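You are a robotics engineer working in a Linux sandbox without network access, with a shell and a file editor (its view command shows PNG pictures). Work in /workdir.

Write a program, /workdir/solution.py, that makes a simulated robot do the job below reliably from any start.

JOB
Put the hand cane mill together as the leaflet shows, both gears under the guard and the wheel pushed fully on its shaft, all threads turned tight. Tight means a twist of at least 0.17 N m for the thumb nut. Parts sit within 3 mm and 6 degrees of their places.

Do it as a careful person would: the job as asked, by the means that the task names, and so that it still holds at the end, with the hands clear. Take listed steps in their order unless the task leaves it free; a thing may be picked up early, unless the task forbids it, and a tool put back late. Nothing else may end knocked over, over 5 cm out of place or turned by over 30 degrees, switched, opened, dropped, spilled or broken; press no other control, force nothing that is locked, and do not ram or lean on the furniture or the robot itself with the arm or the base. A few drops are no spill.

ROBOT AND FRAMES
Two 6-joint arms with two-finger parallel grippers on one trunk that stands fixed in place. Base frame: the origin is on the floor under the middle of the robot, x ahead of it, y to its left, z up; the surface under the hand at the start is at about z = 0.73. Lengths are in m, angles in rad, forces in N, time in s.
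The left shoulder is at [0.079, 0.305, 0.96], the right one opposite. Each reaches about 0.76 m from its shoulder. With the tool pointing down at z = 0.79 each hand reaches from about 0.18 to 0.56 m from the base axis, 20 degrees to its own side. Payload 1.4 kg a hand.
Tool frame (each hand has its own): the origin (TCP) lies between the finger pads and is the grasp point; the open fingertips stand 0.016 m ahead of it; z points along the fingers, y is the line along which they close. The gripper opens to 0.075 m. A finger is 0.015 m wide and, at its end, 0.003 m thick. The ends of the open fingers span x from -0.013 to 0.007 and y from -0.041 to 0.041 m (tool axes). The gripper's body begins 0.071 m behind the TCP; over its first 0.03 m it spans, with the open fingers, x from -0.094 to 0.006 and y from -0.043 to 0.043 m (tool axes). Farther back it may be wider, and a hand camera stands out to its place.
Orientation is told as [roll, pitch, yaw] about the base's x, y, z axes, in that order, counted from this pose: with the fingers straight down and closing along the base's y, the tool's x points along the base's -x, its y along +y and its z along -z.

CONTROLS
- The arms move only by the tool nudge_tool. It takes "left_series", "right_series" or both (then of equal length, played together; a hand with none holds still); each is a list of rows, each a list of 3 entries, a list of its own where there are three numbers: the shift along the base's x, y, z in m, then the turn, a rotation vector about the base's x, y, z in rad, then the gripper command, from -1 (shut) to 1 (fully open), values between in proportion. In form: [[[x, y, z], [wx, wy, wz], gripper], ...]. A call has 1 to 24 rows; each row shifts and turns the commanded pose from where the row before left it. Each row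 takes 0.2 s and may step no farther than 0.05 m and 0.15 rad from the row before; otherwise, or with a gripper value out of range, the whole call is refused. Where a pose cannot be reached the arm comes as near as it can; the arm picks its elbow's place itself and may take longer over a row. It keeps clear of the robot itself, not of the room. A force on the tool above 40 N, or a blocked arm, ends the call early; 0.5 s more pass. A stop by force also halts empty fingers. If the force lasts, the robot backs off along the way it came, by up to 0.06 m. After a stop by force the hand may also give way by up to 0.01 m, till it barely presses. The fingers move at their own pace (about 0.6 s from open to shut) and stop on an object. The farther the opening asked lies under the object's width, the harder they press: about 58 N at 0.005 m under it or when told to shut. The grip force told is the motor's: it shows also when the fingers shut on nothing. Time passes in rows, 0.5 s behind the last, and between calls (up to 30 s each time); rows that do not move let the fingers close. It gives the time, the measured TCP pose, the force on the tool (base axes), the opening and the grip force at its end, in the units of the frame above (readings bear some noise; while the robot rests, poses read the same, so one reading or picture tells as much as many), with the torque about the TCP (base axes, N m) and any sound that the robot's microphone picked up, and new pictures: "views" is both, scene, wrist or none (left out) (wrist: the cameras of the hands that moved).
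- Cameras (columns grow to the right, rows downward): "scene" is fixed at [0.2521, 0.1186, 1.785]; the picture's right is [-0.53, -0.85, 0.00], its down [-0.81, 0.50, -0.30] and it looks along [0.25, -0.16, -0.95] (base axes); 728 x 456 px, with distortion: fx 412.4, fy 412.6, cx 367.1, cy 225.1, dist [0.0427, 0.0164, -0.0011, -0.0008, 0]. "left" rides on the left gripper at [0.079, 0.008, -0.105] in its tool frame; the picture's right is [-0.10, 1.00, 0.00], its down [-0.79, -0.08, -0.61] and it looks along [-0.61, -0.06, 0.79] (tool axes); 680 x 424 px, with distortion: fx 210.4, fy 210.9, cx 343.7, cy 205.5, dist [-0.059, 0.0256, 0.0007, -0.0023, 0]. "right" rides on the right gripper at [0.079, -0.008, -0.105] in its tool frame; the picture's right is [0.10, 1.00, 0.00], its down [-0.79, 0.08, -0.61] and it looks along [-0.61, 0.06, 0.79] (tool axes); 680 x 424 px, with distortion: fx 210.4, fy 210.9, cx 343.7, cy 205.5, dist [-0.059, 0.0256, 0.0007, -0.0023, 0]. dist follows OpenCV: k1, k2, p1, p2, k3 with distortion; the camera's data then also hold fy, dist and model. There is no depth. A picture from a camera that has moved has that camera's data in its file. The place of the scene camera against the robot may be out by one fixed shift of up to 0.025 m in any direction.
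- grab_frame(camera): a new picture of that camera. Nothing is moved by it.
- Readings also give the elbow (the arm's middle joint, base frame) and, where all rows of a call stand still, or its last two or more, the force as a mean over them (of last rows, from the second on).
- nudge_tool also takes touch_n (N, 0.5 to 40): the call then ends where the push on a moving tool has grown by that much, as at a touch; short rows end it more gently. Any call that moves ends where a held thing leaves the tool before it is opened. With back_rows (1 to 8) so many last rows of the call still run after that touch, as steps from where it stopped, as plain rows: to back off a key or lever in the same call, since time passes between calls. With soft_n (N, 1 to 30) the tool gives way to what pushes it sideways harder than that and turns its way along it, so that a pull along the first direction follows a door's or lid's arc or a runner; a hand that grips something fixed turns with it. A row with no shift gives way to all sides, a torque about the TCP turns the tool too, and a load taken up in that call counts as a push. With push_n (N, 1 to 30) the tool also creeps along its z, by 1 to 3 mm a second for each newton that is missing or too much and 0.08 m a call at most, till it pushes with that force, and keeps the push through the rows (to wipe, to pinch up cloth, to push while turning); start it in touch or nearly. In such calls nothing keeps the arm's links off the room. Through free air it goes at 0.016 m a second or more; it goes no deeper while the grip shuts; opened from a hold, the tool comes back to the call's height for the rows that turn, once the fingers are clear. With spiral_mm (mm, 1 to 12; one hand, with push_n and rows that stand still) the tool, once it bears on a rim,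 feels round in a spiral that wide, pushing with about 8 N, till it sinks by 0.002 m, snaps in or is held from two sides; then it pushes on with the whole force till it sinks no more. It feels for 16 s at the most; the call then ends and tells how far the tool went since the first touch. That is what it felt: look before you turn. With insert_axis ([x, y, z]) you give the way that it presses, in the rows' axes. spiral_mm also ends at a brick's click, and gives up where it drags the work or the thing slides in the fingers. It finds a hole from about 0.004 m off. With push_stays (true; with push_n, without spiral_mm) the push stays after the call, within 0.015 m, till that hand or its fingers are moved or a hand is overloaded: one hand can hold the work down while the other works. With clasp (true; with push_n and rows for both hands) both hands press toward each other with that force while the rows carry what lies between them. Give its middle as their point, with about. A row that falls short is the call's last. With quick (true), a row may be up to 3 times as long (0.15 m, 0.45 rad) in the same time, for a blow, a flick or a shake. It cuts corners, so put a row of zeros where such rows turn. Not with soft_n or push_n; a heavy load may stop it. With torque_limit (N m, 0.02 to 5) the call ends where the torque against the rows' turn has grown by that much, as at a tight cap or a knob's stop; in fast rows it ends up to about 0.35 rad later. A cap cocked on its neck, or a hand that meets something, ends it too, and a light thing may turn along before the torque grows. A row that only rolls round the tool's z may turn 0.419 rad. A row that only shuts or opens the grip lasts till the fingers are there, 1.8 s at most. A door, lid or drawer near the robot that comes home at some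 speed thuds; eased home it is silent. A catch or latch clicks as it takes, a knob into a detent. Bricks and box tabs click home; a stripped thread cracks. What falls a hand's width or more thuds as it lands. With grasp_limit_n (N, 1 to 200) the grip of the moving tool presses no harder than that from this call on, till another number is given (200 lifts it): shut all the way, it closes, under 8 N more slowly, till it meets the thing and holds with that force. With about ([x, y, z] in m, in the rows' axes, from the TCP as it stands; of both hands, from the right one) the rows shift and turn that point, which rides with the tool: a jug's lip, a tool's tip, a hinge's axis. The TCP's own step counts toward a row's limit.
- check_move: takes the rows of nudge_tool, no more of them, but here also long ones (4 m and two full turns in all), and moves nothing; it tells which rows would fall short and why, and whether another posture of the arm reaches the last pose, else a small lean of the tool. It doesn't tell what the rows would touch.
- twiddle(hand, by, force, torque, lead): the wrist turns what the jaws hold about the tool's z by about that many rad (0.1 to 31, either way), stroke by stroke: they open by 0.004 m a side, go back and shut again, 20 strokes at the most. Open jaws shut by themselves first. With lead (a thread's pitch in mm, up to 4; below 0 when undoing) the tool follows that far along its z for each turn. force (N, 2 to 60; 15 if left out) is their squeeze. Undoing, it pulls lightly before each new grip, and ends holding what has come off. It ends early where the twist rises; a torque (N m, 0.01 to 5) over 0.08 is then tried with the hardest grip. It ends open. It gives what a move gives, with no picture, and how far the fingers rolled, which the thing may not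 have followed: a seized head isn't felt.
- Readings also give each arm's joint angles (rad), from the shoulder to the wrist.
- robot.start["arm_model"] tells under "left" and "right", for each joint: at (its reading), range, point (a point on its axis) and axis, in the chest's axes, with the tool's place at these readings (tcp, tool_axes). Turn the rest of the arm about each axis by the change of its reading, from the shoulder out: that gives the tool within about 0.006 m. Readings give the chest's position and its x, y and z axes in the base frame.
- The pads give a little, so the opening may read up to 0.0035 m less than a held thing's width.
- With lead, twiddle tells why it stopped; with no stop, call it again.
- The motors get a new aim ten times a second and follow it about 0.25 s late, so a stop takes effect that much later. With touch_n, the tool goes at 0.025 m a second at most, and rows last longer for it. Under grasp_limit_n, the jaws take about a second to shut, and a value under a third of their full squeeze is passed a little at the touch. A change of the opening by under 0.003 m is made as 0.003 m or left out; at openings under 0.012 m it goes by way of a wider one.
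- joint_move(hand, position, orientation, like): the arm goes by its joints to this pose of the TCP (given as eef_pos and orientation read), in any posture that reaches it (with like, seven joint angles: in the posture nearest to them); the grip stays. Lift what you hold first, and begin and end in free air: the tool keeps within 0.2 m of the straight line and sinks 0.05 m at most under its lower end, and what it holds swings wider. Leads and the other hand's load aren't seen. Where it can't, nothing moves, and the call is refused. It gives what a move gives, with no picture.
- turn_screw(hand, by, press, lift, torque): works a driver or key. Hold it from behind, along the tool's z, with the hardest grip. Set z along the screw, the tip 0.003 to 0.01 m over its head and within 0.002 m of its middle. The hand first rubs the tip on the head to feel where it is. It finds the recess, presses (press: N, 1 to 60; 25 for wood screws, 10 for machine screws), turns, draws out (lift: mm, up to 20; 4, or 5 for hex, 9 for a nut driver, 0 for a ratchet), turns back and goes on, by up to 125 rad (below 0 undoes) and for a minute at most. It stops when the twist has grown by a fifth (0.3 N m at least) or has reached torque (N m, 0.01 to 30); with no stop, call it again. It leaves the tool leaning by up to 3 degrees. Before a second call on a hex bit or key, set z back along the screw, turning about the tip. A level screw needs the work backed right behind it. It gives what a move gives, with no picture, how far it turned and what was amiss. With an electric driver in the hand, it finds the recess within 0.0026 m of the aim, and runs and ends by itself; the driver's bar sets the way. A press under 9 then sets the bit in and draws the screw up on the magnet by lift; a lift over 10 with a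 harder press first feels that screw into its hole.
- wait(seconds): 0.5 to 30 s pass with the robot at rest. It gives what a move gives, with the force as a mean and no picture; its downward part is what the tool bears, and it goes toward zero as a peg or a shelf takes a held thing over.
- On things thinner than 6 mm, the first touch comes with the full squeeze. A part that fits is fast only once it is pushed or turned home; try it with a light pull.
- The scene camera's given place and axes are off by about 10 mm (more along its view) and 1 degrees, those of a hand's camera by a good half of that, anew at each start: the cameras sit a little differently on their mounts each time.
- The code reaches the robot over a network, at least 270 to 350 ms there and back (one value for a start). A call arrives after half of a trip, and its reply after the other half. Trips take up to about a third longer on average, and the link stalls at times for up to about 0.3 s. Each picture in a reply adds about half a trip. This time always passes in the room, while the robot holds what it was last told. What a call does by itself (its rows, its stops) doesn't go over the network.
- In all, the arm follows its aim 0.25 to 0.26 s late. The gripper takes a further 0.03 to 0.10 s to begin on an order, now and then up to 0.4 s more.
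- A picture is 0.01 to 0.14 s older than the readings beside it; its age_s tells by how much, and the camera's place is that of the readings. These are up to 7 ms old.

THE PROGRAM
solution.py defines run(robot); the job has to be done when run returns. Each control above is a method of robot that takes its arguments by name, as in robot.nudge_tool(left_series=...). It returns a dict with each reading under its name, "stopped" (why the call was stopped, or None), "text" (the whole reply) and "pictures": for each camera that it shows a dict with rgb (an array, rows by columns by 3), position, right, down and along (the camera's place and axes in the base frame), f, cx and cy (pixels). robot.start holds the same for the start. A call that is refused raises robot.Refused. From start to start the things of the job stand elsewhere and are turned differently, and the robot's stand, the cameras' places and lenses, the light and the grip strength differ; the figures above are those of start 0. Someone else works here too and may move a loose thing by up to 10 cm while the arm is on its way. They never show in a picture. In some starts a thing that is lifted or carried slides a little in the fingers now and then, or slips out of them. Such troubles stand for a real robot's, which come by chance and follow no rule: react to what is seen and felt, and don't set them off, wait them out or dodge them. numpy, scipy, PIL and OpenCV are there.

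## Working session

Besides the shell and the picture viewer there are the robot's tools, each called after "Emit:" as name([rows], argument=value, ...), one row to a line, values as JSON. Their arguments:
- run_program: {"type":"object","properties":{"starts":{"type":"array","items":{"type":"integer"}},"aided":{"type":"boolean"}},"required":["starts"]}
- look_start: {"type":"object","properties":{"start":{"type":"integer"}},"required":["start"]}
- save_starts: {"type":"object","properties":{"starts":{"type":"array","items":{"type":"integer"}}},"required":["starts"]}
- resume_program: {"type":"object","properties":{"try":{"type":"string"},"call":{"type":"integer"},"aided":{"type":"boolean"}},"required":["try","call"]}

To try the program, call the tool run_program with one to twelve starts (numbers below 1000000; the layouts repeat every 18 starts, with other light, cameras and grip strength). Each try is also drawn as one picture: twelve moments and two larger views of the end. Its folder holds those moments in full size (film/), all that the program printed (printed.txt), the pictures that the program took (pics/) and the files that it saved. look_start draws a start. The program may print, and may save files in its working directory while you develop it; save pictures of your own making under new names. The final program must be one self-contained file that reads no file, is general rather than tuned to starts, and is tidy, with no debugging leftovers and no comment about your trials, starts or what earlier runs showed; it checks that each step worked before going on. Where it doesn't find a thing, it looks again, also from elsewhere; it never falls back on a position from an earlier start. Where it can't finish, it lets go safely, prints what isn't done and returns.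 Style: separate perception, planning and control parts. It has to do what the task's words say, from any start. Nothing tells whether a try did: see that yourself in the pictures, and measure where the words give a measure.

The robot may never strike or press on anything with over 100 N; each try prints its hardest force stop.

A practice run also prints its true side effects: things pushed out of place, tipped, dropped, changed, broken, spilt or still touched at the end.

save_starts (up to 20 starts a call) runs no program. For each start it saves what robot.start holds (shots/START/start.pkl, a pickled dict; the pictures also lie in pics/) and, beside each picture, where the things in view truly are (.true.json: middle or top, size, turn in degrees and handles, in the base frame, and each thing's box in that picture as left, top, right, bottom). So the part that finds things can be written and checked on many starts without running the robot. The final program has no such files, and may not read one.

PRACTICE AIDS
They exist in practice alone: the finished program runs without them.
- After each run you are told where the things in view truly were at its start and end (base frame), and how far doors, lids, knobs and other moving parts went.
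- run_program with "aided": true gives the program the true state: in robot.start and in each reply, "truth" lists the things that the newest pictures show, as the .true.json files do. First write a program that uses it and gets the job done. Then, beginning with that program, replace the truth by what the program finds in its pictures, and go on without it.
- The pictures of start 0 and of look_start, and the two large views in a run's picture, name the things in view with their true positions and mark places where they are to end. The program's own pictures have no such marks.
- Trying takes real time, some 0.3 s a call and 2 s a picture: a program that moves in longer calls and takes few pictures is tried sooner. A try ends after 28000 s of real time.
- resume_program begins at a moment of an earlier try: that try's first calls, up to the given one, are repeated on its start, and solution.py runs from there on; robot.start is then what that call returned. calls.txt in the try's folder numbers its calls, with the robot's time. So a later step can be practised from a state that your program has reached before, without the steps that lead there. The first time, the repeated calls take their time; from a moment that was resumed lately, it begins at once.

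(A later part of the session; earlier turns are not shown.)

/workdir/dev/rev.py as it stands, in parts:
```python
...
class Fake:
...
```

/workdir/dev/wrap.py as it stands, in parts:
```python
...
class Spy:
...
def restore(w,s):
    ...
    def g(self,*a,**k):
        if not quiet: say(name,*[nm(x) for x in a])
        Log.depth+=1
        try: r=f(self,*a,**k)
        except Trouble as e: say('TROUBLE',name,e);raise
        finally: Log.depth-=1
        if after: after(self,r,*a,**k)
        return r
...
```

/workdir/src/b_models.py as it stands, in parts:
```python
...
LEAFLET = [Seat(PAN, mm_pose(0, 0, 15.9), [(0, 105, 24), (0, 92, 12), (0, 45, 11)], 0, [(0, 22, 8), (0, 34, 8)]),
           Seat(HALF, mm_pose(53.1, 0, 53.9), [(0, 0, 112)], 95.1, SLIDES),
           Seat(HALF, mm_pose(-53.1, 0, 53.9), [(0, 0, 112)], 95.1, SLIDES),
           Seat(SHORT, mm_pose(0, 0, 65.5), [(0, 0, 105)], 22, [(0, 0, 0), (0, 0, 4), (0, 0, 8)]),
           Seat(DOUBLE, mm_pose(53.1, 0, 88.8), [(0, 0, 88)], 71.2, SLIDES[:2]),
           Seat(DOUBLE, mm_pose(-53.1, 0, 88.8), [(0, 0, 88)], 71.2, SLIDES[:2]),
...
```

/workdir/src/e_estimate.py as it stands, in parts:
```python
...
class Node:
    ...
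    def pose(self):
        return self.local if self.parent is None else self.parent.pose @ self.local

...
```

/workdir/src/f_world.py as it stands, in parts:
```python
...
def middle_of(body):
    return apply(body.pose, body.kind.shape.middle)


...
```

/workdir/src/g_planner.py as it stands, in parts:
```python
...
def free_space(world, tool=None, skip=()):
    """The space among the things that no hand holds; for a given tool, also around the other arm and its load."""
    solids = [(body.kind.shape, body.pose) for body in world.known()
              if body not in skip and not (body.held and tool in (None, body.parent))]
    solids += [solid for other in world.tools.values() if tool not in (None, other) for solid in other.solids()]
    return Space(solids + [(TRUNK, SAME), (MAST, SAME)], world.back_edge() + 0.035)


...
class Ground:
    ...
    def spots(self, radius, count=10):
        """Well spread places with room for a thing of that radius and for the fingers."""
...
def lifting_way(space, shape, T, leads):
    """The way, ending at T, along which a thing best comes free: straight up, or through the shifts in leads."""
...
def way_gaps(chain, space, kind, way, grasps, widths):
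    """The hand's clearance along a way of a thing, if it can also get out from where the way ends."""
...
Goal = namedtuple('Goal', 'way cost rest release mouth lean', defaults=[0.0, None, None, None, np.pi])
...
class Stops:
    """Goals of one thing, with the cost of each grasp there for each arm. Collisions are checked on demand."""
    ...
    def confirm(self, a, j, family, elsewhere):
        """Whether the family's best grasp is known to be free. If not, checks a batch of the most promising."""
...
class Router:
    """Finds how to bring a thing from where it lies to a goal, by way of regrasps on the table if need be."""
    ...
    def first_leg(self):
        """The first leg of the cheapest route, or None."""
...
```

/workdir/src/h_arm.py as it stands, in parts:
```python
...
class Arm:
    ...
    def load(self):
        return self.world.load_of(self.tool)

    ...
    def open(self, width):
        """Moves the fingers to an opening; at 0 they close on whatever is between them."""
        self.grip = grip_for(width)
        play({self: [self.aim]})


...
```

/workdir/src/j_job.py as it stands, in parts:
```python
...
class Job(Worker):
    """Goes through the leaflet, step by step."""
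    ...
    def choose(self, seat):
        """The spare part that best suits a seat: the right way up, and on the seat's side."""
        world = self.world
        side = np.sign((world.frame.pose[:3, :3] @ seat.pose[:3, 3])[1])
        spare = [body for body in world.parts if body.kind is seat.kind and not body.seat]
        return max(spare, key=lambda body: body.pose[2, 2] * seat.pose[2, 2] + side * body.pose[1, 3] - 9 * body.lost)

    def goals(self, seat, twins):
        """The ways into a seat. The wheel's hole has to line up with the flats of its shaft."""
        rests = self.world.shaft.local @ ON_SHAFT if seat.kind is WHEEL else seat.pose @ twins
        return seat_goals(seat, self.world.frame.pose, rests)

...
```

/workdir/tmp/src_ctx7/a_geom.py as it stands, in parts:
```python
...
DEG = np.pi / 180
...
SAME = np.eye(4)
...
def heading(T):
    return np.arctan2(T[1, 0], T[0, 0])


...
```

```bash
cd /workdir && cat dev/wrap.py dev/full.py dev/rev.py dev/show.sh; cat tmp/noplace.py; awk '/CHECKPOINT 12/{f=1} f' runs/021_start4/log.txt | cut -c1-170 | head -70
```

```text
import pickle,time,os,sys,traceback
np.set_printoptions(precision=1,suppress=True,linewidth=200)
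U6=np.r_[[1e3]*3,[1/DEG]*3]
class Log:
    rows=[];text=None;calls=0;truth=None;worker=None;t0=time.time();depth=0
def say(*a): print(Log.calls,' '*Log.depth,*a,file=Log.text,flush=True)
class Spy:
    def __init__(s,robot,start=None): s.r=robot;s.start=start or robot.start;s.Refused=robot.Refused
    def __getattr__(s,n):
        def f(**k):
            Log.calls+=1;r=getattr(s.r,n)(**k)
            if r.get('truth'): Log.truth=r['truth'];Log.carry=bool(Log.worker) and Log.worker.arms[0].tool.load>1;moved(r['truth'])
            if n!='grab_frame':
                Log.rows.append(dict(call=Log.calls,kind=n,args=k,reply={a:b for a,b in r.items() if a!='pictures' and (a!='text' or r['stopped'] or n!='nudge_tool')}))
                snd=[l for l in r['text'].split('\n') if 'sound' in l.lower() or 'heard' in l.lower()]
                snd+=[l for l in r['text'].split('\n') if 'out of reach' in l]
                if r['stopped'] or snd or n!='nudge_tool': say('!!',n,r['stopped'],snd,r.get('fingers rolled',''))
            else: Log.pic=r['pictures']
            return r
        return f
def state(w):
    W=w.world;N=W.estimate.nodes;ix=lambda n:None if n is None else N.index(n)
    plain=lambda o,skip:{k:v for k,v in vars(o).items() if k not in skip}
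    return dict(P=W.estimate.covariance.copy(),fl=dict(W.finger_looks),
      nodes=[dict(plain(n,('estimate','chain','parent','kind','seat','rows')),**({} if isinstance(n,Tool) else dict(parent=ix(n.parent))),**(dict(seat=None if n.seat is None else [s is n.seat for s in LEAFLET].index(True)) if isinstance(n,Body) else {})) for n in N],
      arms=[dict(aim=a.aim,goal=a.goal,trim=a.trim,grip=a.grip,held_width=a.held_width,dropped=a.dropped) for a in w.arms])
def restore(w,s):
    W=w.world;N=W.estimate.nodes;W.finger_looks=dict(s['fl'])
    if 'P' in s: W.estimate.covariance=s['P'].copy()
    for n,d in zip(N,s['nodes']):
        d=dict(d)
        if 'parent' in d: d['parent']=None if d['parent'] is None else N[d['parent']]
        if d.get('seat') is not None: d['seat']=LEAFLET[d['seat']]
        vars(n).update(d)
        if isinstance(n,Tool) and not s.get('old'): n.chain.adjust(n.errors[0])
    for a,d in zip(w.arms,s['arms']): vars(a).update(d)
def truth_rel(w):
    T=Log.truth or [];f=[t for t in T if t['name']=='cane mill frame']
    if not f: return ''
    f=f[0];TF=flat_pose(*f['centre'][:2],TABLE,f['yaw']*DEG)
    return ' '.join(f"{t['name'].split()[-2][:3]}{(apply(inv(TF),t['centre'])*1e3).round().astype(int)}t{t['tilt']}" for t in T if t is not f and norm(apply(inv(TF),t['centre'])[:2])<.125)+f" F{f['centre'][:2]}{f['yaw']}"
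def checkpoint(w,tag):
    say('TRUTH',truth_rel(w))
    pickle.dump(dict(state=state(w),calls=Log.calls,start=Log.start),open(f'ck_{tag}.pkl','wb'));say('CHECKPOINT',tag,'call',Log.calls,'t',int(time.time()-Log.t0),'cpu',int(time.process_time()))
def nm(a):
    if isinstance(a,Body): return a.kind.name.replace(' ','_')+str(Log.worker.world.bodies.index(a))
    if isinstance(a,Arm): return a.side
    if isinstance(a,Leg): return f'{a.arm.side} w{a.width*1e3:.0f} g{a.grasp[:3,3]*1e3} z{(a.grasp[:3,2]*100).round().astype(int)} '+('slanted' if a.slanted else 'seat' if a.goal.rest is not None else f'to {a.goal.way[-1][:3,3]*1e3}')
    if isinstance(a,Seat): return a.kind.name
    if isinstance(a,Fit): return f'fit {a.score:.2f}/{a.count}'
    if isinstance(a,np.ndarray): return str(a*1e3) if a.size<7 else ''
    return f'{a:.4g}' if isinstance(a,float) else str(a) if isinstance(a,(str,int)) else ''
def trace(cls,name,after=None,quiet=False):
    f=getattr(cls,name)
    def g(self,*a,**k):
        if not quiet: say(name,*[nm(x) for x in a])
        Log.depth+=1
        try: r=f(self,*a,**k)
        except Trouble as e: say('TROUBLE',name,e);raise
        finally: Log.depth-=1
        if after: after(self,r,*a,**k)
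        return r
    setattr(cls,name,g)
def after_look(w,fits,name,shifts=None,data=None):
    s=state(w);del s['P']
    Log.rows.append(dict(call=Log.calls if data is None else 0,kind='look',name=name,state=s,truth=Log.truth,meta={k:v for k,v in (data or Log.pic[name]).items() if k!='rgb'}))
    B=w.world.bodies
    say('look',name,' '.join(f"{'*' if shifts and b in shifts else ''}{b.kind.name[:3]}{B.index(b)}:{f.score*100:.0f}/{f.count}{'L' if b.lost else ''}{'U' if b.held and b.unsure else ''}" for b,f in fits.items() if f.count>=20 or shifts and b in shifts))
_play=play
def play(aims,**k):
    try: _play(aims,**k)
    finally:
        r=next(iter(aims)).reply
        for a,rows in aims.items(): say(' >',a.side[0],len(rows),'p',a.tool.pose[:3,3]*1e3,'lag',a.lag()*1e3,rotvec(a.chain.tool(a.goal)[:3,:3]@a.chain.tool(a.tool.q)[:3,:3].T)/DEG,'F',np.array(r[a.side+'_ft_force']),'w %.1f'%(a.tool.opening*1e3))
if not getattr(Worker,'traced',0):
    Worker.traced=1
    trace(Looker,'look',after_look,True)
    trace(World,'search',lambda w,r,b,*a:say(' ->',*[nm(f)+str(apply(f.pose,b.kind.shape.middle)*1e3) for f in r[:3]]))
    trace(World,'adopt')
    _tri=World.triangulate
    def tri(w,b,shots):
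        L=b.local;_tri(w,b,shots);say('triangulate',step_between(L,b.local)*U6)
    World.triangulate=tri
    trace(Router,'first_leg',lambda s,r:say('route',''.join('LR'[h[0]] for h in s.hops),'%.1f'%s.cost),True)
    trace(Job,'examine',lambda s,r,*a:say('OFF',r.shift*1e3,'%.1f'%(r.turn/DEG)))
    for cls in (Looker,Worker,Job):
        for n,f in list(vars(cls).items()):
            if callable(f) and n not in('look','use','goals','spots','choose','watch','__init__','spot','examine','_hunches','find_strays','undone') and not isinstance(f,staticmethod): trace(cls,n,lambda s,r,*a,**k:r is not None and not isinstance(r,(tuple,dict,list,np.ndarray)) and not callable(r) and say(' =',nm(r) or r))
def moved(T):
    """Logs things that jump while no hand holds them."""
    W=Log.worker.world if Log.worker else None
    held=[middle_of(b) for b in W.parts if b.held] if W else []
    for t in T:
        c=np.array(t['centre']);old=Log.seen.setdefault(t['name'],[])
        d=[norm(c-o) for o in old];many={'half bearing':4,'double bearing':2,'thumb nut':2}.get(t['name'],1)
        if not d or (min(d)>.004 and len(old)<many): old.append(c);continue
        k=int(np.argmin(d))
        if d[k]>.004 and not any(norm(c-h)<.04 for h in held) and not Log.carry: say('MOVED',t['name'],old[k]*1e3,c*1e3,'tilt',t['tilt'])
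        if many==1 or d[k]<=.004: old[k]=c
        else: old.append(c)
Log.seen={};Log.carry=False
def begin(robot,cls,resume=None):
    Log.text=open('log.txt','w');Log.truth=robot.start.get('truth')
    ck=resume and pickle.load(open(resume,'rb'))
    Log.start=ck['start'] if ck else robot.start
    w=Log.worker=cls(Spy(robot,Log.start))
    if ck: restore(w,ck['state']);Log.calls=ck['calls']
    return w
def end():
    pickle.dump(dict(rows=Log.rows,start={k:v for k,v in Log.start.items()}),open('log.pkl','wb'));say('END t',int(time.time()-Log.t0),'cpu',int(time.process_time()))
RESUME=None
def run(robot):
    w=begin(robot,Job,RESUME)
    try:
        if not RESUME: w.survey();checkpoint(w,'survey');w.place_frame()
        for k,seat in enumerate(LEAFLET):
            if not any(b.seat is seat for b in w.world.parts): checkpoint(w,k);w.install(seat)
        w.review()
    except Exception as e: say(traceback.format_exc());print('failed',repr(e));checkpoint(w,'fail')
    try: w.stand_down();w.look('scene');checkpoint(w,'end')
    except Exception as e: say(traceback.format_exc());print('failed',repr(e))
    finally: print('undone',w.undone());end()
"""Review helpers: rebuild the worker's state at a logged look."""
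exec(open('/workdir/dev/load.py').read())
_w=open('/workdir/dev/wrap.py').read()
exec(_w[_w.index('def state(w)'):_w.index('def checkpoint')])
from PIL import Image
class Fake:
    def __init__(s,start): s.start=start
class Rev:
    def __init__(s,run):
        s.dir=sorted(glob.glob(f'/workdir/runs/{run}*'))[0];s.L=pickle.load(open(s.dir+'/log.pkl','rb'));s.w=Job(Fake(s.L['start']));s.W=s.w.world
        s.looks=[r for r in s.L['rows'] if r['kind']=='look'];s.moves=[r for r in s.L['rows'] if r['kind']!='look']
        s.files={}
        if run[:3]<'020':
            for r in s.looks: r['state']['old']=1
        for f in glob.glob(s.dir+'/pics/*.json'):
            if 'true' not in f: s.files[tuple(np.round(json.load(open(f))['position'],4))+(round(json.load(open(f)).get('age_s',0),3),)]=f[:-4]+'png'
    def at(s,call,name=None):
        r=s.row=[r for r in s.looks if r['call']<=call and name in (None,r['name'])][-1];restore(s.w,r['state']);m=r['meta']
        f=s.files[tuple(np.round(m['position'],4))+(round(m.get('age_s',0),3),)];s.file=f
        s.pic=Picture(dict(m,rgb=np.array(Image.open(f).convert('RGB'))));s.name=r['name']
        return s.W.view(r['name'],s.pic)
    def show(s,call,body=None,size=(170,120),z=4,only=True,raw=False):
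        v=s.at(call)
        if body is None: return draw(v,1.5)
        b=s.W.bodies[body] if isinstance(body,int) else body
        u=v.picture.project(apply(inv(v.camera)@b.pose,b.kind.shape.middle) if isinstance(b,Body) else apply(inv(v.camera),b));u=np.array([679,423])-u if v.picture.width==680 else u
        x0=int(np.clip(u[0]-size[0]/2,0,v.picture.width-size[0]));y0=int(np.clip(u[1]-size[1]/2,0,v.picture.height-size[1]))
        return draw(v._replace(solids=[]) if raw else v,z,(x0,y0,x0+size[0],y0+size[1]))
    def rel(s,call):
        """Parts near the frame: estimate and truth of the middle in the frame's axes."""
        s.at(call);T=s.row['truth'];F=s.W.frame;f=[t for t in T if t['name']=='cane mill frame'][0];TF=flat_pose(*f['centre'][:2],TABLE,f['yaw']*DEG)
        for i,b in enumerate(s.W.bodies[3:],3):
            e=apply(inv(F.pose)@b.pose,b.kind.shape.middle)
            c=[t for t in T if KINDS.get(t['name']) is b.kind]
            if c and norm(e[:2])<.15:
                t=min(c,key=lambda t:norm(t['centre']-apply(b.pose,b.kind.shape.middle)));L=inv(F.pose)@b.pose
                print(s.row['call'],b.kind.name,i,'est',e*1e3,'z',L[:3,2],'yaw %.1f'%(heading(L)/DEG),'| true',apply(inv(TF),t['centre'])*1e3,'yaw',t['yaw']-f['yaw'],'tilt',t['tilt'])
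#!/bin/bash
# show.sh RUN [tail n] : condensed log
f=$(ls -d /workdir/runs/$1*|head -1)/log.txt
sed -E 's/(lef|rig)[0-9]:[0-9\/]+ //g; s/ +/ /g; s/\[ /[/g' $f | grep -Ev "${3:- > | look |close_on|withdraw| bring |let_go| offset | fetch | deliver | finish }" | cut -c1-${W:-170} | tail -${2:-60}
exec(open('/workdir/dev/rev.py').read())
np.set_printoptions(precision=1,suppress=True,linewidth=200)
for s in (4,14,13,2,15,6):
    ck=pickle.load(open(f'runs/021_start{s}/ck_fail.pkl','rb'));w=Job(Fake(ck['start']));restore(w,ck['state']);W=w.world
    arm=next(a for a in w.arms if a.load);b=arm.load;kind=b.kind;sp=free_space(W,arm.tool);g=inv(b.local)
    print(s,arm.side,'lost',b.lost,'w',arm.held_width,'grasp',g[:3,3]*1e3,g[:3,2],'self gap',Space([(kind.shape,SAME)],floor=-9).hand_gap(g[None],ajar(arm.held_width))*1e3,'spots',len(w.spots(b)))
    for goals in (table_goals(kind,w.spots(b)),hanging_goals(kind,b.pose,w.spots(b))):
        c=np.array([posture_costs(arm.chain,G.way,g[None])[0] for G in goals]);ok=np.flatnonzero(np.isfinite(c))
        print('  ',len(goals),len(ok),np.sort([way_gaps(arm.chain,sp,kind,goals[j].way,g[None],np.array([arm.held_width]))[0] for j in ok])[-4:]*1e3)
893  CHECKPOINT 12 call 893 t 1851 cpu 208
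893  install feed chute
893   fetch feed_chute10 feed chute 
893    route  inf
893    pick feed_chute10 left w64 g[-16.8   9.5  62.4] z[79 -8 60] slanted 
893     close_on feed_chute10 left w64 g[-16.8   9.5  62.4] z[79 -8 60] slanted
894       > l 1 p [292.8 141.2 927.1] lag [-0.6  0.9 -0.8] [ 0.1  0.1 -0.2] F [-0.5 -0.6  0.4] w 74.9
895       > l 23 p [703.8 212.2 804.1] lag [ 2.8  0.2 -0.1] [ 0.2 -0.   0.3] F [-4.1  0.   1.6] w 74.9
896      look left lef1:66/236 gea9:60/228 rig2:66/127 *fee10:67/211
897       > l 5 p [706.  211.1 805.8] lag [ 0.6  1.3 -1.9] [0.4 0.3 0.6] F [-3.8  1.1  0.4] w 74.9
898       > l 5 p [706.3 212.4 803.5] lag [0.3 0.  0.4] [-0.   0.  -0.2] F [-2.7  0.4  0.3] w 74.9
899       > l 5 p [706.8 212.5 783.3] lag [-0.2 -0.1  0.6] [-0.1 -0.1 -0.2] F [-1.2  1.1  0.9] w 74.9
900      look left lef1:64/224 gea9:62/231 rig2:66/91 *fee10:67/208
901       > l 3 p [705.5 213.  765.2] lag [ 1.1 -0.6  0.7] [-0.1 -0.4 -0.2] F [-4.4  0.8  1. ] w 74.9
902      look left lef1:66/209 gea9:62/228 rig2:70/72 *fee10:70/191
903       > l 5 p [706.3 212.9 763.3] lag [ 0.4 -0.6  0.6] [-0.   0.2 -0.1] F [-4.2  0.7  1.2] w 74.9
904       > l 5 p [704.3 213.4 761.5] lag [ 2.4 -1.1  2.4] [-0.  -0.1 -0.1] F [2.3 0.  0. ] w 74.9
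905       > l 5 p [709.2 211.7 768.4] lag [-2.5  0.6 -4.6] [ 0.1  0.5 -0. ] F [-4.1  1.   1.5] w 74.9
906       > l 1 p [709.8 211.9 768.6] lag [-0.9 -0.1 -0.7] [ 0.1  0.1 -0.1] F [-3.9  0.6  1.4] w 61.4
907      > l 7 p [708.2 212.  774.9] lag [1.6 0.  7. ] [-0.2 -0.7  0.1] F [ 1.  -0.3 -2. ] w 61.4
908      > l 6 p [709.8 211.4 807.7] lag [0.1 0.6 0.9] [-0.   0.1  0.1] F [-0.5 -0.5 -2.4] w 61.4
908   deliver left feed chute 
908    set_down left 
909     MOVED feed chute [687. 209. 781.] [ 346. -157.  824.] tilt 78
909      > l 21 p [ 368.  -165.5  853.8] lag [ 3.3 -1.   3.5] [-0.1 -0.2  0.4] F [ 1.8 -2.7 -1.8] w 61.4
910      > l 6 p [ 369.5 -165.5  829. ] lag [ 1.8 -0.9 -0.7] [ 0.2 -0.2  0.1] F [0.3 0.8 1.2] w 61.4
911      > l 5 p [ 369.5 -167.1  830.3] lag [ 1.8  0.7 -2. ] [ 0.3 -0.1  0.2] F [-1.2  0.4  0.5] w 61.4
912      > l 5 p [ 370.4 -165.   827.8] lag [ 0.9 -1.4  0.5] [-0.1 -0.2  0.1] F [-1.3  0.3  0.4] w 61.4
913      > l 5 p [ 370.3 -166.1  827.8] lag [ 1.  -0.3  0.5] [-0.1 -0.2  0.2] F [-1.2  0.5  0.4] w 61.4
914      > l 5 p [ 370.9 -166.8  826.8] lag [0.4 0.4 1.4] [ 0.   0.1 -0. ] F [-0.8  1.6 -0.2] w 61.4
915      > l 2 p [ 371.2 -166.5  824.9] lag [ 0.1  0.1 -0.1] [0. 0. 0.] F [-0.2 -0.2 -0.5] w 61.4
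916      > l 2 p [ 371.  -166.9  821. ] lag [0.3 0.5 0.4] [-0.   0.1  0.1] F [-1.4  0.5  0.1] w 61.4
917      > l 2 p [ 371.5 -167.4  817.2] lag [-0.2  1.   0.8] [ 0.   0.  -0.1] F [0.  0.7 0.4] w 61.4
918      > l 2 p [ 371.7 -167.2  814.1] lag [-0.4  0.7  0.4] [ 0.   0.  -0.1] F [0.4 0.8 0.5] w 61.4
919      > l 2 p [ 371.9 -166.9  810.7] lag [-0.6  0.4  0.4] [ 0.1  0.1 -0.1] F [0.7 0.7 1.2] w 61.4
920      > l 2 p [ 370.7 -166.1  806.5] lag [ 0.6 -0.4  1.2] [-0.   0.1 -0.1] F [ 1.4 -0.2 -0.4] w 61.4
921      > l 2 p [ 371.3 -165.8  803.4] lag [ 0.  -0.7  0.9] [ 0.   0.  -0.1] F [ 0.   0.3 -0.7] w 61.4
922      > l 2 p [ 370.8 -165.6  800.1] lag [ 0.4 -0.9  0.8] [ 0.   0.  -0.1] F [-0.6 -1.  -0.1] w 61.4
923      > l 2 p [ 370.5 -165.7  796.6] lag [ 0.7 -0.8  0.9] [ 0.   0.1 -0. ] F [-1.1  1.1 -0.6] w 61.4
924      > l 2 p [ 370.9 -165.5  792.1] lag [ 0.3 -0.9  1.9] [-0.1  0.  -0.1] F [-0.5  1.8 -1.1] w 61.4
925      > l 2 p [ 371.  -165.8  790.2] lag [ 0.2 -0.6  0.4] [ 0.   0.1 -0. ] F [-0.8  1.1  0.7] w 61.4
926      > l 2 p [ 370.9 -166.1  786.9] lag [ 0.4 -0.3  0.3] [ 0.   0.1 -0. ] F [-1.2  2.6  0.4] w 61.4
927      > l 2 p [ 371.1 -165.8  784.4] lag [ 0.2 -0.6 -0.6] [ 0.1  0.2 -0.2] F [-0.1  0.9  0.7] w 61.4
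928      > l 2 p [ 371.5 -164.9  780.9] lag [-0.2 -1.5 -0.5] [ 0.   0.  -0.2] F [-0.5  0.1  0.2] w 61.4
929      > l 2 p [ 371.9 -164.5  777.6] lag [-0.6 -1.9 -0.6] [ 0.1  0.1 -0.2] F [-0.1  0.4  0.3] w 61.4
930      > l 2 p [ 371.4 -165.   774.7] lag [-0.1 -1.4 -1.2] [ 0.1  0.1 -0.2] F [-0.6  0.  -1. ] w 61.4
931      > l 2 p [ 371.2 -166.3  772. ] lag [ 0.1 -0.1 -1.9] [ 0.4  0.3 -0.1] F [-1.8  2.5  3. ] w 61.4
932      > l 2 p [ 372.9 -168.2  771.4] lag [-1.5  1.8 -4.7] [ 0.9  0.8 -0.2] F [-1.1  1.5  3.7] w 61.4
932     let_go left
933       > l 2 p [ 373.9 -168.3  772.2] lag [-1.1  0.1 -0.9] [ 0.1  0.2 -0.1] F [-1.1  1.2  2. ] w 61.4
933      withdraw left [   0.    0. 1000.]
934        > l 1 p [ 373.7 -168.4  772.1] lag [-0.9  0.2 -0.8] [ 0.1  0.2 -0.1] F [-0.3  0.8  0.5] w 74.9
935        > l 6 p [ 365.5 -164.8  792. ] lag [-1.1  1.   1.8] [ 0.4 -0.  -0.1] F [ 0.6 -1.6 -1.6] w 74.9
936     look left rig2:62/353 han17:64/85
936   locate feed_chute10
936    search feed_chute10  [ 351.5 -160.9  750. ] 0.33
936     -> fit 0.66/202[ 349.8 -160.9  744.5] fit 0.52/100[ 410.  -379.6  763.5] fit 0.53/73[ 429.9 -466.   743.5]
936    inspect [ 349.8 -160.9  744.5] 0.1445
938      > l 32 p [269.  433.8 970.6] lag [ 3.1 -0.8 -0.1] [-0.1  0.3 -0.4] F [-1.5 -1.5 -1.1] w 74.9
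939      > r 1 p [ 281.1 -428.7  967.7] lag [-4.2  0.1 -0.5] [ 0.  -0.2 -0.4] F [-0.8  0.6 -1.1] w 74.9
940      > r 12 p [ 363.1 -213.4  880.5] lag [-4.  -0.9 -2. ] [ 0.2 -0.1  0.2] F [-1.7  0.9  0.6] w 74.9
941     look right rig2:58/297 fra0:62/236 lef1:60/128 lon15:54/63 top16:66/172 sho7:64/29 jui8:64/48 han17:59/50 dou12:61/35 hal13:52/38 hal11:54/26 thu14:57/39 thu6:68/
941    search feed_chute10  [ 349.8 -160.9  744.5] 0.12
941     -> fit 0.57/138[ 353.4 -158.5  741.9] fit 0.55/141[ 349.3 -162.8  750.4] fit 0.53/138[ 346.9 -166.4  755.6]
941    adopt feed_chute10 fit 0.57/138
941    inspect [ 353.4 -158.5  741.9] 0.0917 
942      > r 10 p [ 352.7 -124.3  828.2] lag [-5.3 -0.4 -1.3] [-0.6  0.1 -0.5] F [-1.7 -1.8  0.4] w 74.9
943     look right rig2:57/181 fee10:77/137 fra0:58/245 dou12:55/90 hal11:49/56 jui8:40/43 lon15:72/99
943    search feed_chute10  [ 353.5 -160.9  742.1] 0.025
943     -> fit 0.76/135[ 353.5 -160.9  742.1] fit 0.76/132[ 353.6 -161.   742. ] fit 0.58/119[ 352.4 -168.6  748.7]
```

```bash
cd /workdir && for s in 4 14 13 2 15 6; do echo == $s; awk '/CHECKPOINT 12/{f=1} f' runs/021_start$s/log.txt | grep -E "route|pick |adopt|TROUBLE|MOVED|!!|set_down|insert|OFF|Trouble" | sed -E 's/ +/ /g' | cut -c1-130 | uniq -f1 | head -24; done
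```

```text
== 4
893 route inf
893 pick feed_chute10 left w64 g[-16.8 9.5 62.4] z[79 -8 60] slanted 
908 set_down left 
909 MOVED feed chute [687. 209. 781.] [ 346. -157. 824.] tilt 78
941 adopt feed_chute10 fit 0.57/138
943 adopt feed_chute10 fit 0.76/135
943 route inf
943 pick feed_chute10 right w138 g[-20. -12.2 69.2] z[100 4 0] slanted 
958 set_down right 
959 MOVED feed chute [ 353. -159. 783.] [253. -53. 828.] tilt 77
988 adopt feed_chute10 fit 0.70/132
991 adopt feed_chute10 fit 0.70/160
991 route inf
991 pick feed_chute10 right w23 g[-20. -12.6 69.3] z[99 10 -2] slanted 
1008 set_down right 
1009 MOVED feed chute [248. -55. 782.] [344. -92. 832.] tilt 77
1040 adopt feed_chute10 fit 0.60/141
1044 adopt feed_chute10 fit 0.70/157
1044 route inf
1044 pick feed_chute10 right w58 g[-19.8 7.7 69.6] z[97 21 -7] slanted 
1061 TROUBLE deliver there is no place to put the feed chute down
1061 TROUBLE install the feed chute could not be put in
 raise Trouble(f'the {body.kind.name} could not be put in')
<run_path>.Trouble: the feed chute could not be put in
== 14
939 route inf
939 pick feed_chute10 left w21 g[-18.2 25.8 69.7] z[71 70 -9] slanted 
953 set_down left 
954 MOVED feed chute [686. 316. 787.] [436. 223. 829.] tilt 79
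982 adopt feed_chute10 fit 0.72/131
984 adopt feed_chute10 fit 0.74/124
984 route inf
984 pick feed_chute10 left w58 g[-20. -12.7 69. ] z[99 11 4] slanted 
997 MOVED feed chute [442. 217. 743.] [441. 222. 744.] tilt 76
999 TROUBLE deliver there is no place to put the feed chute down
999 TROUBLE install the feed chute could not be put in
 raise Trouble(f'the {body.kind.name} could not be put in')
<run_path>.Trouble: the feed chute could not be put in
999 TROUBLE deliver there is no place to put the feed chute down
== 13
1089 route inf
1089 pick feed_chute10 left w24 g[-18.1 -16.3 70. ] z[ 68 72 -13] slanted 
1098 MOVED feed chute [705. 281. 749.] [702. 287. 750.] tilt 90
1100 set_down left 
1101 MOVED feed chute [701. 286. 787.] [301. 380. 830.] tilt 90
1102 MOVED feed chute [301. 380. 830.] [256. 398. 833.] tilt 75
1123 MOVED feed chute [257. 402. 754.] [255. 398. 746.] tilt 59
1128 adopt feed_chute10 fit 0.64/121
1130 adopt feed_chute10 fit 0.68/149
1130 route inf
1130 pick feed_chute10 left w36 g[ 0.2 -18. 68.7] z[ -3 100 5] slanted 
1143 set_down left 
1144 MOVED feed chute [253. 399. 786.] [251. 399. 834.] tilt 59
1173 adopt feed_chute10 fit 0.67/108
1175 adopt feed_chute10 fit 0.64/163
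1175 route inf
1175 pick feed_chute10 left w39 g[ 0.6 -17.8 70.2] z[-11 97 -20] slanted 
1190 set_down left 
1191 MOVED feed chute [253. 402. 785.] [252. 400. 834.] tilt 59
1220 adopt feed_chute10 fit 0.62/123
1222 adopt feed_chute10 fit 0.67/162
1222 route inf
1222 pick feed_chute10 left w39 g[ 0.8 -17.9 70. ] z[-13 98 -17] slanted 
1236 MOVED feed chute [251. 402. 746.] [245. 402. 748.] tilt 59
== 2
892 route inf
892 pick feed_chute10 left w38 g[ -0.5 -14.7 74.4] z[ 8 44 -89] slanted 
904 MOVED gear guard [650. 169. 808.] [645. 170. 808.] tilt 0
904 MOVED first mill tray [555. 240. 749.] [551. 244. 749.] tilt 0
905 MOVED feed chute [521. 146. 782.] [529. 140. 842.] tilt 3
905 set_down left 
906 MOVED feed chute [529. 140. 842.] [318. 280. 859.] tilt 3
931 MOVED feed chute [319. 279. 769.] [330. 257. 746.] tilt 59
936 adopt feed_chute10 fit 0.72/108
938 adopt feed_chute10 fit 0.72/160
938 route inf
938 pick feed_chute10 left w38 g[ -0.4 -17.9 70. ] z[ 6 98 -16] slanted 
952 set_down left 
953 MOVED feed chute [332. 256. 786.] [498. 21. 840.] tilt 58
957 MOVED feed chute [498. 21. 806.] [496. -6. 743.] tilt 77
962 adopt feed_chute10 fit 0.77/116
966 adopt feed_chute10 fit 0.73/152
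968 adopt hand_wheel17 fit 0.75/295
970 adopt hand_wheel17 fit 0.80/339
970 route inf
970 pick feed_chute10 left w146 g[-19.8 31.5 68.5] z[ 96 -25 12] slanted 
987 MOVED feed chute [496. -6. 743.] [498. -14. 744.] tilt 76
989 TROUBLE deliver there is no place to put the feed chute down
989 TROUBLE install the feed chute could not be put in
== 15
959 route inf
959 pick feed_chute10 left w34 g[-18.3 33.3 66.6] z[ 71 -56 43] slanted 
971 MOVED feed chute [718. 157. 743.] [732. 153. 753.] tilt 54
973 TROUBLE deliver there is no place to put the feed chute down
973 TROUBLE install the feed chute could not be put in
 raise Trouble(f'the {body.kind.name} could not be put in')
<run_path>.Trouble: the feed chute could not be put in
973 TROUBLE deliver there is no place to put the feed chute down
== 6
1013 route inf
1013 TROUBLE fetch there is no way to bring the feed chute to its seat
1018 adopt feed_chute10 fit 0.72/140
1024 adopt feed_chute10 fit 0.73/132
1024 route inf
1024 TROUBLE fetch there is no way to bring the feed chute to its seat
1029 adopt feed_chute10 fit 0.71/137
1034 adopt feed_chute10 fit 0.72/133
1034 route inf
1034 TROUBLE fetch there is no way to bring the feed chute to its seat
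1039 adopt feed_chute10 fit 0.69/139
1044 adopt feed_chute10 fit 0.74/132
1044 route inf
1044 pick feed_chute10 right w36 g[-17. -17.2 69.4] z[49 87 -3] slanted 
1057 MOVED feed chute [729. -19. 743.] [731. -18. 748.] tilt 71
1059 TROUBLE deliver there is no place to put the feed chute down
1059 TROUBLE install the feed chute could not be put in
 raise Trouble(f'the {body.kind.name} could not be put in')
<run_path>.Trouble: the feed chute could not be put in
1059 TROUBLE deliver there is no place to put the feed chute down
```

```bash
cd /workdir && cat > tmp/ch.py <<'E'
exec(open('/workdir/dev/rev.py').read())
np.set_printoptions(precision=1,suppress=True,linewidth=200)
for s in (3,2,4,14):
    ck=pickle.load(open(f'runs/021_start{s}/ck_12.pkl','rb'));w=Job(Fake(ck['start']));restore(w,ck['state']);W=w.world
    seat=LEAFLET[12];b=w.choose(seat);sp=free_space(W,skip=[b])
    print(s,'frame',W.frame.pose[:3,3]*1e3,heading(W.frame.pose)/DEG,'chute',middle_of(b)*1e3,b.pose[:3,2])
    G=w.goals(seat,SAME[None]);st=Stops(w.arms,sp,b.kind,G);g=st.grasps
    for a in (0,1):
        ok=np.flatnonzero(np.isfinite(st.costs[a,0]))
        gaps=way_gaps(w.arms[a].chain,st.spaces[a],b.kind,G[0].way,g.poses[ok],g.widths[ok])
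        g2=way_gaps(w.arms[a].chain,sp,b.kind,G[0].way,g.poses[ok],g.widths[ok])
        print(' arm',a,'reach',len(ok),'free',(gaps>.8e-3).sum(),'free w/o parked',(g2>.8e-3).sum(),np.sort(gaps)[-5:]*1e3)
E
python tmp/ch.py; awk '/CHECKPOINT 12/{f=1} f' runs/021_start3/log.txt | grep -E "route|pick |adopt|TROUBLE|MOVED|!!|set_down|insert|OFF|Trouble" | sed -E 's/ +/ /g' | cut -c1-130 | uniq -f1 | head -34
```

```text
3 frame [343.9  -0.7 730.5] -53.46169380677741 chute [657.5 207.4 750.7] [-0.3  1.   0.1]
 arm 0 reach 183 free 12 free w/o parked 12 [ 6.6  7.6  8.6  9.5 11.3]
 arm 1 reach 142 free 0 free w/o parked 0 [-2.1 -2.1 -2.1 -0.5 -0.3]
2 frame [340.4 -17.7 730.1] -59.75655023482379 chute [525.9 141.6 774. ] [0.1 0.  1. ]
 arm 0 reach 181 free 9 free w/o parked 9 [2.9 3.5 6.4 7.6 9.1]
 arm 1 reach 141 free 0 free w/o parked 0 [-2.2 -2.1 -2.1 -0.6 -0.4]
4 frame [339.5 108.4 730.2] -59.51374037856414 chute [687.9 208.1 742.5] [1.  0.2 0.2]
 arm 0 reach 183 free 8 free w/o parked 8 [3.  3.4 6.1 6.7 8.2]
 arm 1 reach 125 free 0 free w/o parked 0 [-2.3 -2.2 -2.2 -2.1 -0.5]
14 frame [340.8  79.1 730.4] -59.934182638090014 chute [690.1 317.3 747.5] [-0.5 -0.9 -0. ]
 arm 0 reach 184 free 9 free w/o parked 9 [3.3 3.6 6.5 8.2 9.9]
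 arm 1 reach 134 free 0 free w/o parked 0 [-2.2 -2.1 -2.1 -2.  -0.7]
934 route LRRL 15.8
934 pick feed_chute10 left w18 g[-18.5 34. 69.2] z[ 74 -67 0] to [411.8 111. 734.9] 
951 MOVED feed chute [657. 208. 759.] [657. 208. 879.] tilt 85
952 set_down left 
953 MOVED feed chute [657. 208. 879.] [449. 122. 776.] tilt 79
965 route RRL 11.2
965 pick feed_chute10 right w18 g[-18.5 -16. 69.2] z[74 67 0] to [ 373.1 -329.1 734.3] 
983 set_down right 
984 MOVED feed chute [453. 118. 781.] [ 374. -131. 1015.] tilt 134
985 MOVED feed chute [ 374. -131. 1015.] [ 330. -296. 849.] tilt 67
986 MOVED feed chute [ 330. -296. 849.] [ 342. -307. 781.] tilt 61
998 route RL 6.1
998 pick feed_chute10 right w35 g[ 0. 7.1 72.5] z[ 0 81 -59] to [ 359.1 -343.1 734.3] 
1014 set_down right 
1028 route L 3.3
1028 pick feed_chute10 left w35 g[ 0. 24.8 74.9] z[ 0 21 -98] seat 
1044 insert left feed chute 
1045 MOVED feed chute [ 342. -307. 780.] [277. -51. 813.] tilt 0
1069 OFF [-0.8 0.6 -0.4] 2.0
1069 route LL 6.9
1069 pick gear_guard9 left w22 g[ 0. -30. 74.5] z[ 0 67 -74] to [340. 270. 730.] 
1084 set_down left 
1085 MOVED gear guard [699. 268. 845.] [340. 268. 836.] tilt 2
1096 route L 1.1
1096 pick gear_guard9 left w12 g[ -2.4 -0. 146. ] z[ 0 0 -100] seat 
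1112 insert left gear guard 
1113 MOVED gear guard [345. 271. 841.] [280. 86. 840.] tilt 0
1143 OFF [1. 0.3 1.1] 0.3
1151 route R 1.6
1151 pick hand_wheel17 right w25 g[-2. 3.5 25. ] z[ 33 -58 -74] seat 
1167 insert right hand wheel 
1168 MOVED hand wheel [ 670. -229. 804.] [ 429. -112. 841.] tilt 89
1203 OFF [-0.8 0.6 1. ] 0.2
1208 OFF [1.3 0.3 0.6] 0.4
```

```bash
cd /workdir && cat > tmp/ch.py <<'E'
exec(open('/workdir/dev/rev.py').read())
import time
np.set_printoptions(precision=1,suppress=True,linewidth=200)
def _search(cheapest):
    for it in range(5000):
        cost, hops = cheapest()
        if not np.isfinite(cost): print('  inf after',it);break
        visits = [(a, family, here, there) for a, family, *ends in hops for here, there in (ends, ends[::-1])]
        visits.sort(key=lambda visit: len(visit[2][0].goals))
        if all(stops.confirm(a, j, family, other.best[a, k]) for a, family, (stops, j), (other, k) in visits):
            print('  found after',it,cost,[h[0] for h in hops]);return cost, hops
    return np.inf, []
Router._search=staticmethod(_search)
for s in (3,2,4,14):
    ck=pickle.load(open(f'runs/021_start{s}/ck_12.pkl','rb'));w=Job(Fake(ck['start']));restore(w,ck['state']);W=w.world
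    seat=LEAFLET[12];b=w.choose(seat);sp=free_space(W,skip=[b])
    print(s,'frame',W.frame.pose[:3,3]*1e3,heading(W.frame.pose)/DEG,'chute',middle_of(b)*1e3,b.pose[:3,2])
    lift=lifting_way(sp,b.kind.shape,b.pose,[])
    for nm,G in (('seat',w.goals(seat,SAME[None])),('first',[Goal(lift)])):
      st=Stops(w.arms,sp,b.kind,G);g=st.grasps
      for a in (0,1):
        ok=np.flatnonzero(np.isfinite(st.costs[a,0]))
        gaps=way_gaps(w.arms[a].chain,st.spaces[a],b.kind,G[0].way,g.poses[ok],g.widths[ok])
        print(nm,' arm',a,'reach',len(ok),'free',(gaps>.8e-3).sum())
        for k,gp in list(zip(ok[gaps>.8e-3],gaps[gaps>.8e-3]))[:12]: print('     ',(g.poses[k][:3,3]*1e3).round(),(g.poses[k][:3,2]*100).round(),(g.poses[k][:3,0]*100).round(),'%.1f'%(gp*1e3),'%.1f'%st.costs[a,0,k])
    t=time.time();sps=w.spots(b);print((np.array(sps)[:,:2]*1e3).round().tolist());r=Router(w.arms,sp,b.kind,lift,w.goals(seat,SAME[None]),sps);r.first_leg();print('t',time.time()-t)
E
python tmp/ch.py
```

```text
3 frame [343.9  -0.7 730.5] -53.46169380677741 chute [657.5 207.4 750.7] [-0.3  1.   0.1]Traceback (most recent call last):
  File "/workdir/tmp/ch.py", line 18, in <module>
    lift=lifting_way(sp,b.kind.shape,b.pose,[])
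  File "/workdir/src/g_planner.py", line 185, in lifting_way
    return max([line(T, height * Z) for height in (0.04, 0.07, 0.1, 0.13)] + [polyline(T, leads)] * bool(len(leads)), key=merit_of)
                                                                              ~~~~~~~~^^^^^^^^^^
  File "/workdir/src/g_planner.py", line 115, in polyline
    corners = np.vstack([shifts, np.zeros(3)])
    return _nx.concatenate(arrs, 0, dtype=dtype, casting=casting)
           ~~~~~~~~~~~~~~~^^^^^^^^^^^^^^^^^^^^^^^^^^^^^^^^^^^^^^^
ValueError: all the input array dimensions except for the concatenation axis must match exactly, but along dimension 1, the array at index 0 has size 0 and the array at index 1 has size 3
```

```bash
cd /workdir && sed -i 's/b.pose,\[\])/b.pose,np.zeros((0,3)))/' tmp/ch.py && python tmp/ch.py
```

```text
3 frame [343.9  -0.7 730.5] -53.46169380677741 chute [657.5 207.4 750.7] [-0.3  1.   0.1]
seat  arm 0 reach 183 free 12
      [ -0. -10.  75.] [  0. -31. -95.] [ -0.  95. -31.] 5.7 1.5
      [ -0. -11.  75.] [  0. -21. -98.] [ -0.  98. -21.] 9.5 0.6
      [ -0. -11.  75.] [  0. -10. -99.] [ -0.  99. -10.] 2.6 0.6
      [-0.  2. 75.] [  0. -31. -95.] [ -0.  95. -31.] 3.4 2.1
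      [-0.  1. 75.] [  0. -21. -98.] [ -0.  98. -21.] 11.3 1.0
      [-0.  1. 75.] [  0. -10. -99.] [ -0.  99. -10.] 7.6 0.6
      [-0. 13. 75.] [  0. -21. -98.] [ -0.  98. -21.] 2.3 1.5
      [-0. 13. 75.] [  0. -10. -99.] [ -0.  99. -10.] 8.6 0.6
      [-0. 12. 75.] [   0.   -0. -100.] [ -0. 100.  -0.] 5.7 0.6
      [-0. 26. 75.] [   0.   -0. -100.] [ -0. 100.  -0.] 3.1 0.6
      [ 0. 25. 75.] [ -0.  10. -99.] [-0. 99. 10.] 6.6 0.6
      [ 0. 25. 75.] [ -0.  21. -98.] [-0. 98. 21.] 1.3 0.6
seat  arm 1 reach 142 free 0
first  arm 0 reach 11 free 6
      [-18.  13.  69.] [ 67. -74.   0.] [74. 67. -0.] 13.7 0.8
      [-18.  13.  69.] [ 74. -67.   0.] [67. 74. -0.] 3.9 0.8
      [-18.  35.  69.] [ 59. -81.   0.] [81. 59. -0.] 3.1 0.8
      [-18.  34.  69.] [ 67. -74.   0.] [74. 67. -0.] 15.5 0.8
      [-18.  34.  69.] [ 74. -67.   0.] [67. 74. -0.] 18.0 0.8
      [-19.  34.  69.] [ 81. -59.   0.] [59. 81. -0.] 14.0 0.9
first  arm 1 reach 0 free 0
[[340.0, 200.0], [330.0, -200.0], [340.0, -310.0], [340.0, 310.0], [450.0, 120.0], [250.0, 150.0], [250.0, -140.0], [270.0, 400.0], [250.0, 260.0], [250.0, -260.0]]
  inf after 0
  found after 221 15.772836 [np.int64(0), np.int64(1), np.int64(1), np.int64(0)]
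t 14.366039752960205
2 frame [340.4 -17.7 730.1] -59.75655023482379 chute [525.9 141.6 774. ] [0.1 0.  1. ]
seat  arm 0 reach 181 free 9
      [ -0. -10.  75.] [  0. -31. -95.] [ -0.  95. -31.] 6.4 1.5
      [ -0. -11.  75.] [  0. -21. -98.] [ -0.  98. -21.] 2.9 0.6
      [-0.  2. 75.] [  0. -31. -95.] [ -0.  95. -31.] 3.5 2.1
      [-0.  1. 75.] [  0. -21. -98.] [ -0.  98. -21.] 9.1 1.5
      [-0.  1. 75.] [  0. -10. -99.] [ -0.  99. -10.] 2.1 0.6
      [-0. 13. 75.] [  0. -21. -98.] [ -0.  98. -21.] 2.3 1.5
      [-0. 13. 75.] [  0. -10. -99.] [ -0.  99. -10.] 7.6 0.6
      [-0. 26. 75.] [   0.   -0. -100.] [ -0. 100.  -0.] 2.7 0.6
      [ 0. 25. 75.] [ -0.  10. -99.] [-0. 99. 10.] 1.6 0.6
seat  arm 1 reach 141 free 0
first  arm 0 reach 119 free 82
      [  0. -18.  70.] [ -0.  98. -21.] [  0. -21. -98.] 2.8 0.4
      [  0. -18.  71.] [ -0.  95. -31.] [  0. -31. -95.] 10.4 0.2
      [  0. -17.  71.] [ -0.  91. -41.] [  0. -41. -91.] 16.5 0.2
      [  0. -17.  72.] [ -0.  87. -50.] [  0. -50. -87.] 18.0 0.2
      [  0. -17.  73.] [ -0.  81. -59.] [  0. -59. -81.] 18.0 0.2
      [  0. -16.  73.] [ -0.  74. -67.] [  0. -67. -74.] 18.0 0.1
      [  0. -16.  73.] [ -0.  67. -74.] [  0. -74. -67.] 18.0 0.1
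      [  0. -16.  74.] [ -0.  59. -81.] [  0. -81. -59.] 18.0 0.1
      [  0. -15.  74.] [ -0.  50. -87.] [  0. -87. -50.] 18.0 0.1
      [  0. -14.  74.] [ -0.  41. -91.] [  0. -91. -41.] 18.0 0.1
      [  0. -14.  75.] [ -0.  31. -95.] [  0. -95. -31.] 18.0 0.1
      [  0. -13.  75.] [ -0.  21. -98.] [  0. -98. -21.] 18.0 0.5
first  arm 1 reach 135 free 12
      [  0. -18.  70.] [ -0.  98. -21.] [  0. -21. -98.] 2.8 0.3
      [  0. -18.  71.] [ -0.  95. -31.] [  0. -31. -95.] 10.4 0.2
      [  0. -17.  71.] [ -0.  91. -41.] [  0. -41. -91.] 16.5 0.3
      [  0. -17.  72.] [ -0.  87. -50.] [  0. -50. -87.] 18.0 0.9
      [ 0. -6. 71.] [ -0.  95. -31.] [  0. -31. -95.] 5.5 0.2
      [ 0. -5. 71.] [ -0.  91. -41.] [  0. -41. -91.] 18.0 0.4
      [ 0.  6. 71.] [ -0.  95. -31.] [  0. -31. -95.] 3.9 0.3
      [ 0.  7. 71.] [ -0.  91. -41.] [  0. -41. -91.] 16.2 0.6
      [ 0. 20. 71.] [ -0.  95. -31.] [  0. -31. -95.] 7.4 0.4
      [ 0. 21. 71.] [ -0.  91. -41.] [  0. -41. -91.] 18.0 1.2
      [20. 29. 69.] [-98.  21.  -0.] [-21. -98.   0.] 4.9 1.6
      [17.  9. 68.] [-91.   0. -41.] [ 41.  -0. -91.] 14.0 1.6
[[320.0, 170.0], [320.0, -220.0], [320.0, 280.0], [420.0, -170.0], [300.0, -330.0], [300.0, -440.0], [500.0, 20.0], [520.0, -110.0], [250.0, -170.0], [250.0, 220.0]]
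  inf after 4
  inf after 15
t 2.3277182579040527
4 frame [339.5 108.4 730.2] -59.51374037856414 chute [687.9 208.1 742.5] [1.  0.2 0.2]
seat  arm 0 reach 183 free 8
      [ -0. -10.  75.] [  0. -31. -95.] [ -0.  95. -31.] 6.1 1.6
      [ -0. -11.  75.] [  0. -21. -98.] [ -0.  98. -21.] 2.3 0.6
      [-0.  2. 75.] [  0. -31. -95.] [ -0.  95. -31.] 3.4 2.3
      [-0.  1. 75.] [  0. -21. -98.] [ -0.  98. -21.] 8.2 1.1
      [-0.  1. 75.] [  0. -10. -99.] [ -0.  99. -10.] 1.4 0.6
      [-0. 13. 75.] [  0. -21. -98.] [ -0.  98. -21.] 2.3 1.7
      [-0. 13. 75.] [  0. -10. -99.] [ -0.  99. -10.] 6.7 0.7
      [-0. 26. 75.] [   0.   -0. -100.] [ -0. 100.  -0.] 3.0 0.6
seat  arm 1 reach 125 free 0
first  arm 0 reach 4 free 4
      [-5.  0. 40.] [81. -0. 59.] [ 59.  -0. -81.] 1.7 0.5
      [-5.  0. 41.] [87. -0. 50.] [ 50.  -0. -87.] 2.2 1.0
      [-16.   9.  62.] [74. -0. 67.] [ 67.  -0. -74.] 2.9 1.1
      [-17.   9.  62.] [81. -0. 59.] [ 59.  -0. -81.] 18.0 1.3
first  arm 1 reach 0 free 0
[[340.0, -90.0], [290.0, -190.0], [310.0, 290.0], [360.0, 390.0], [440.0, 250.0], [250.0, -50.0], [250.0, 390.0], [340.0, 500.0], [500.0, 150.0], [350.0, -160.0]]
  inf after 0
  inf after 14
t 1.7164199352264404
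14 frame [340.8  79.1 730.4] -59.934182638090014 chute [690.1 317.3 747.5] [-0.5 -0.9 -0. ]
seat  arm 0 reach 184 free 9
      [ -0. -10.  75.] [  0. -31. -95.] [ -0.  95. -31.] 6.5 1.5
      [ -0. -11.  75.] [  0. -21. -98.] [ -0.  98. -21.] 3.3 0.6
      [-0.  2. 75.] [  0. -31. -95.] [ -0.  95. -31.] 3.6 2.2
      [-0.  1. 75.] [  0. -21. -98.] [ -0.  98. -21.] 9.9 1.5
      [-0.  1. 75.] [  0. -10. -99.] [ -0.  99. -10.] 2.6 0.6
      [-0. 13. 75.] [  0. -21. -98.] [ -0.  98. -21.] 2.3 1.5
      [-0. 13. 75.] [  0. -10. -99.] [ -0.  99. -10.] 8.2 0.6
      [-0. 26. 75.] [   0.   -0. -100.] [ -0. 100.  -0.] 2.5 0.6
      [ 0. 25. 75.] [ -0.  10. -99.] [-0. 99. 10.] 2.2 0.6
seat  arm 1 reach 134 free 0
first  arm 0 reach 12 free 7
      [-18. -16.  69.] [67. 74. -0.] [ 74. -67.   0.] 9.9 0.8
      [-18. -16.  69.] [74. 67. -0.] [ 67. -74.   0.] 16.6 0.8
      [-19. -16.  69.] [81. 59. -0.] [ 59. -81.   0.] 16.7 0.8
      [-19. -15.  69.] [87. 50. -0.] [ 50. -87.   0.] 16.5 1.5
      [-18.   5.  69.] [74. 67. -0.] [ 67. -74.   0.] 14.2 0.8
      [-19.   5.  69.] [81. 59. -0.] [ 59. -81.   0.] 18.0 1.2
      [-18.  26.  69.] [74. 67. -0.] [ 67. -74.   0.] 14.3 1.0
first  arm 1 reach 0 free 0
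[[340.0, -120.0], [330.0, 270.0], [260.0, -200.0], [340.0, 380.0], [440.0, 220.0], [250.0, -80.0], [340.0, 490.0], [370.0, -200.0], [500.0, 120.0], [250.0, 330.0]]
  inf after 0
  inf after 17
t 2.0661089420318604
```

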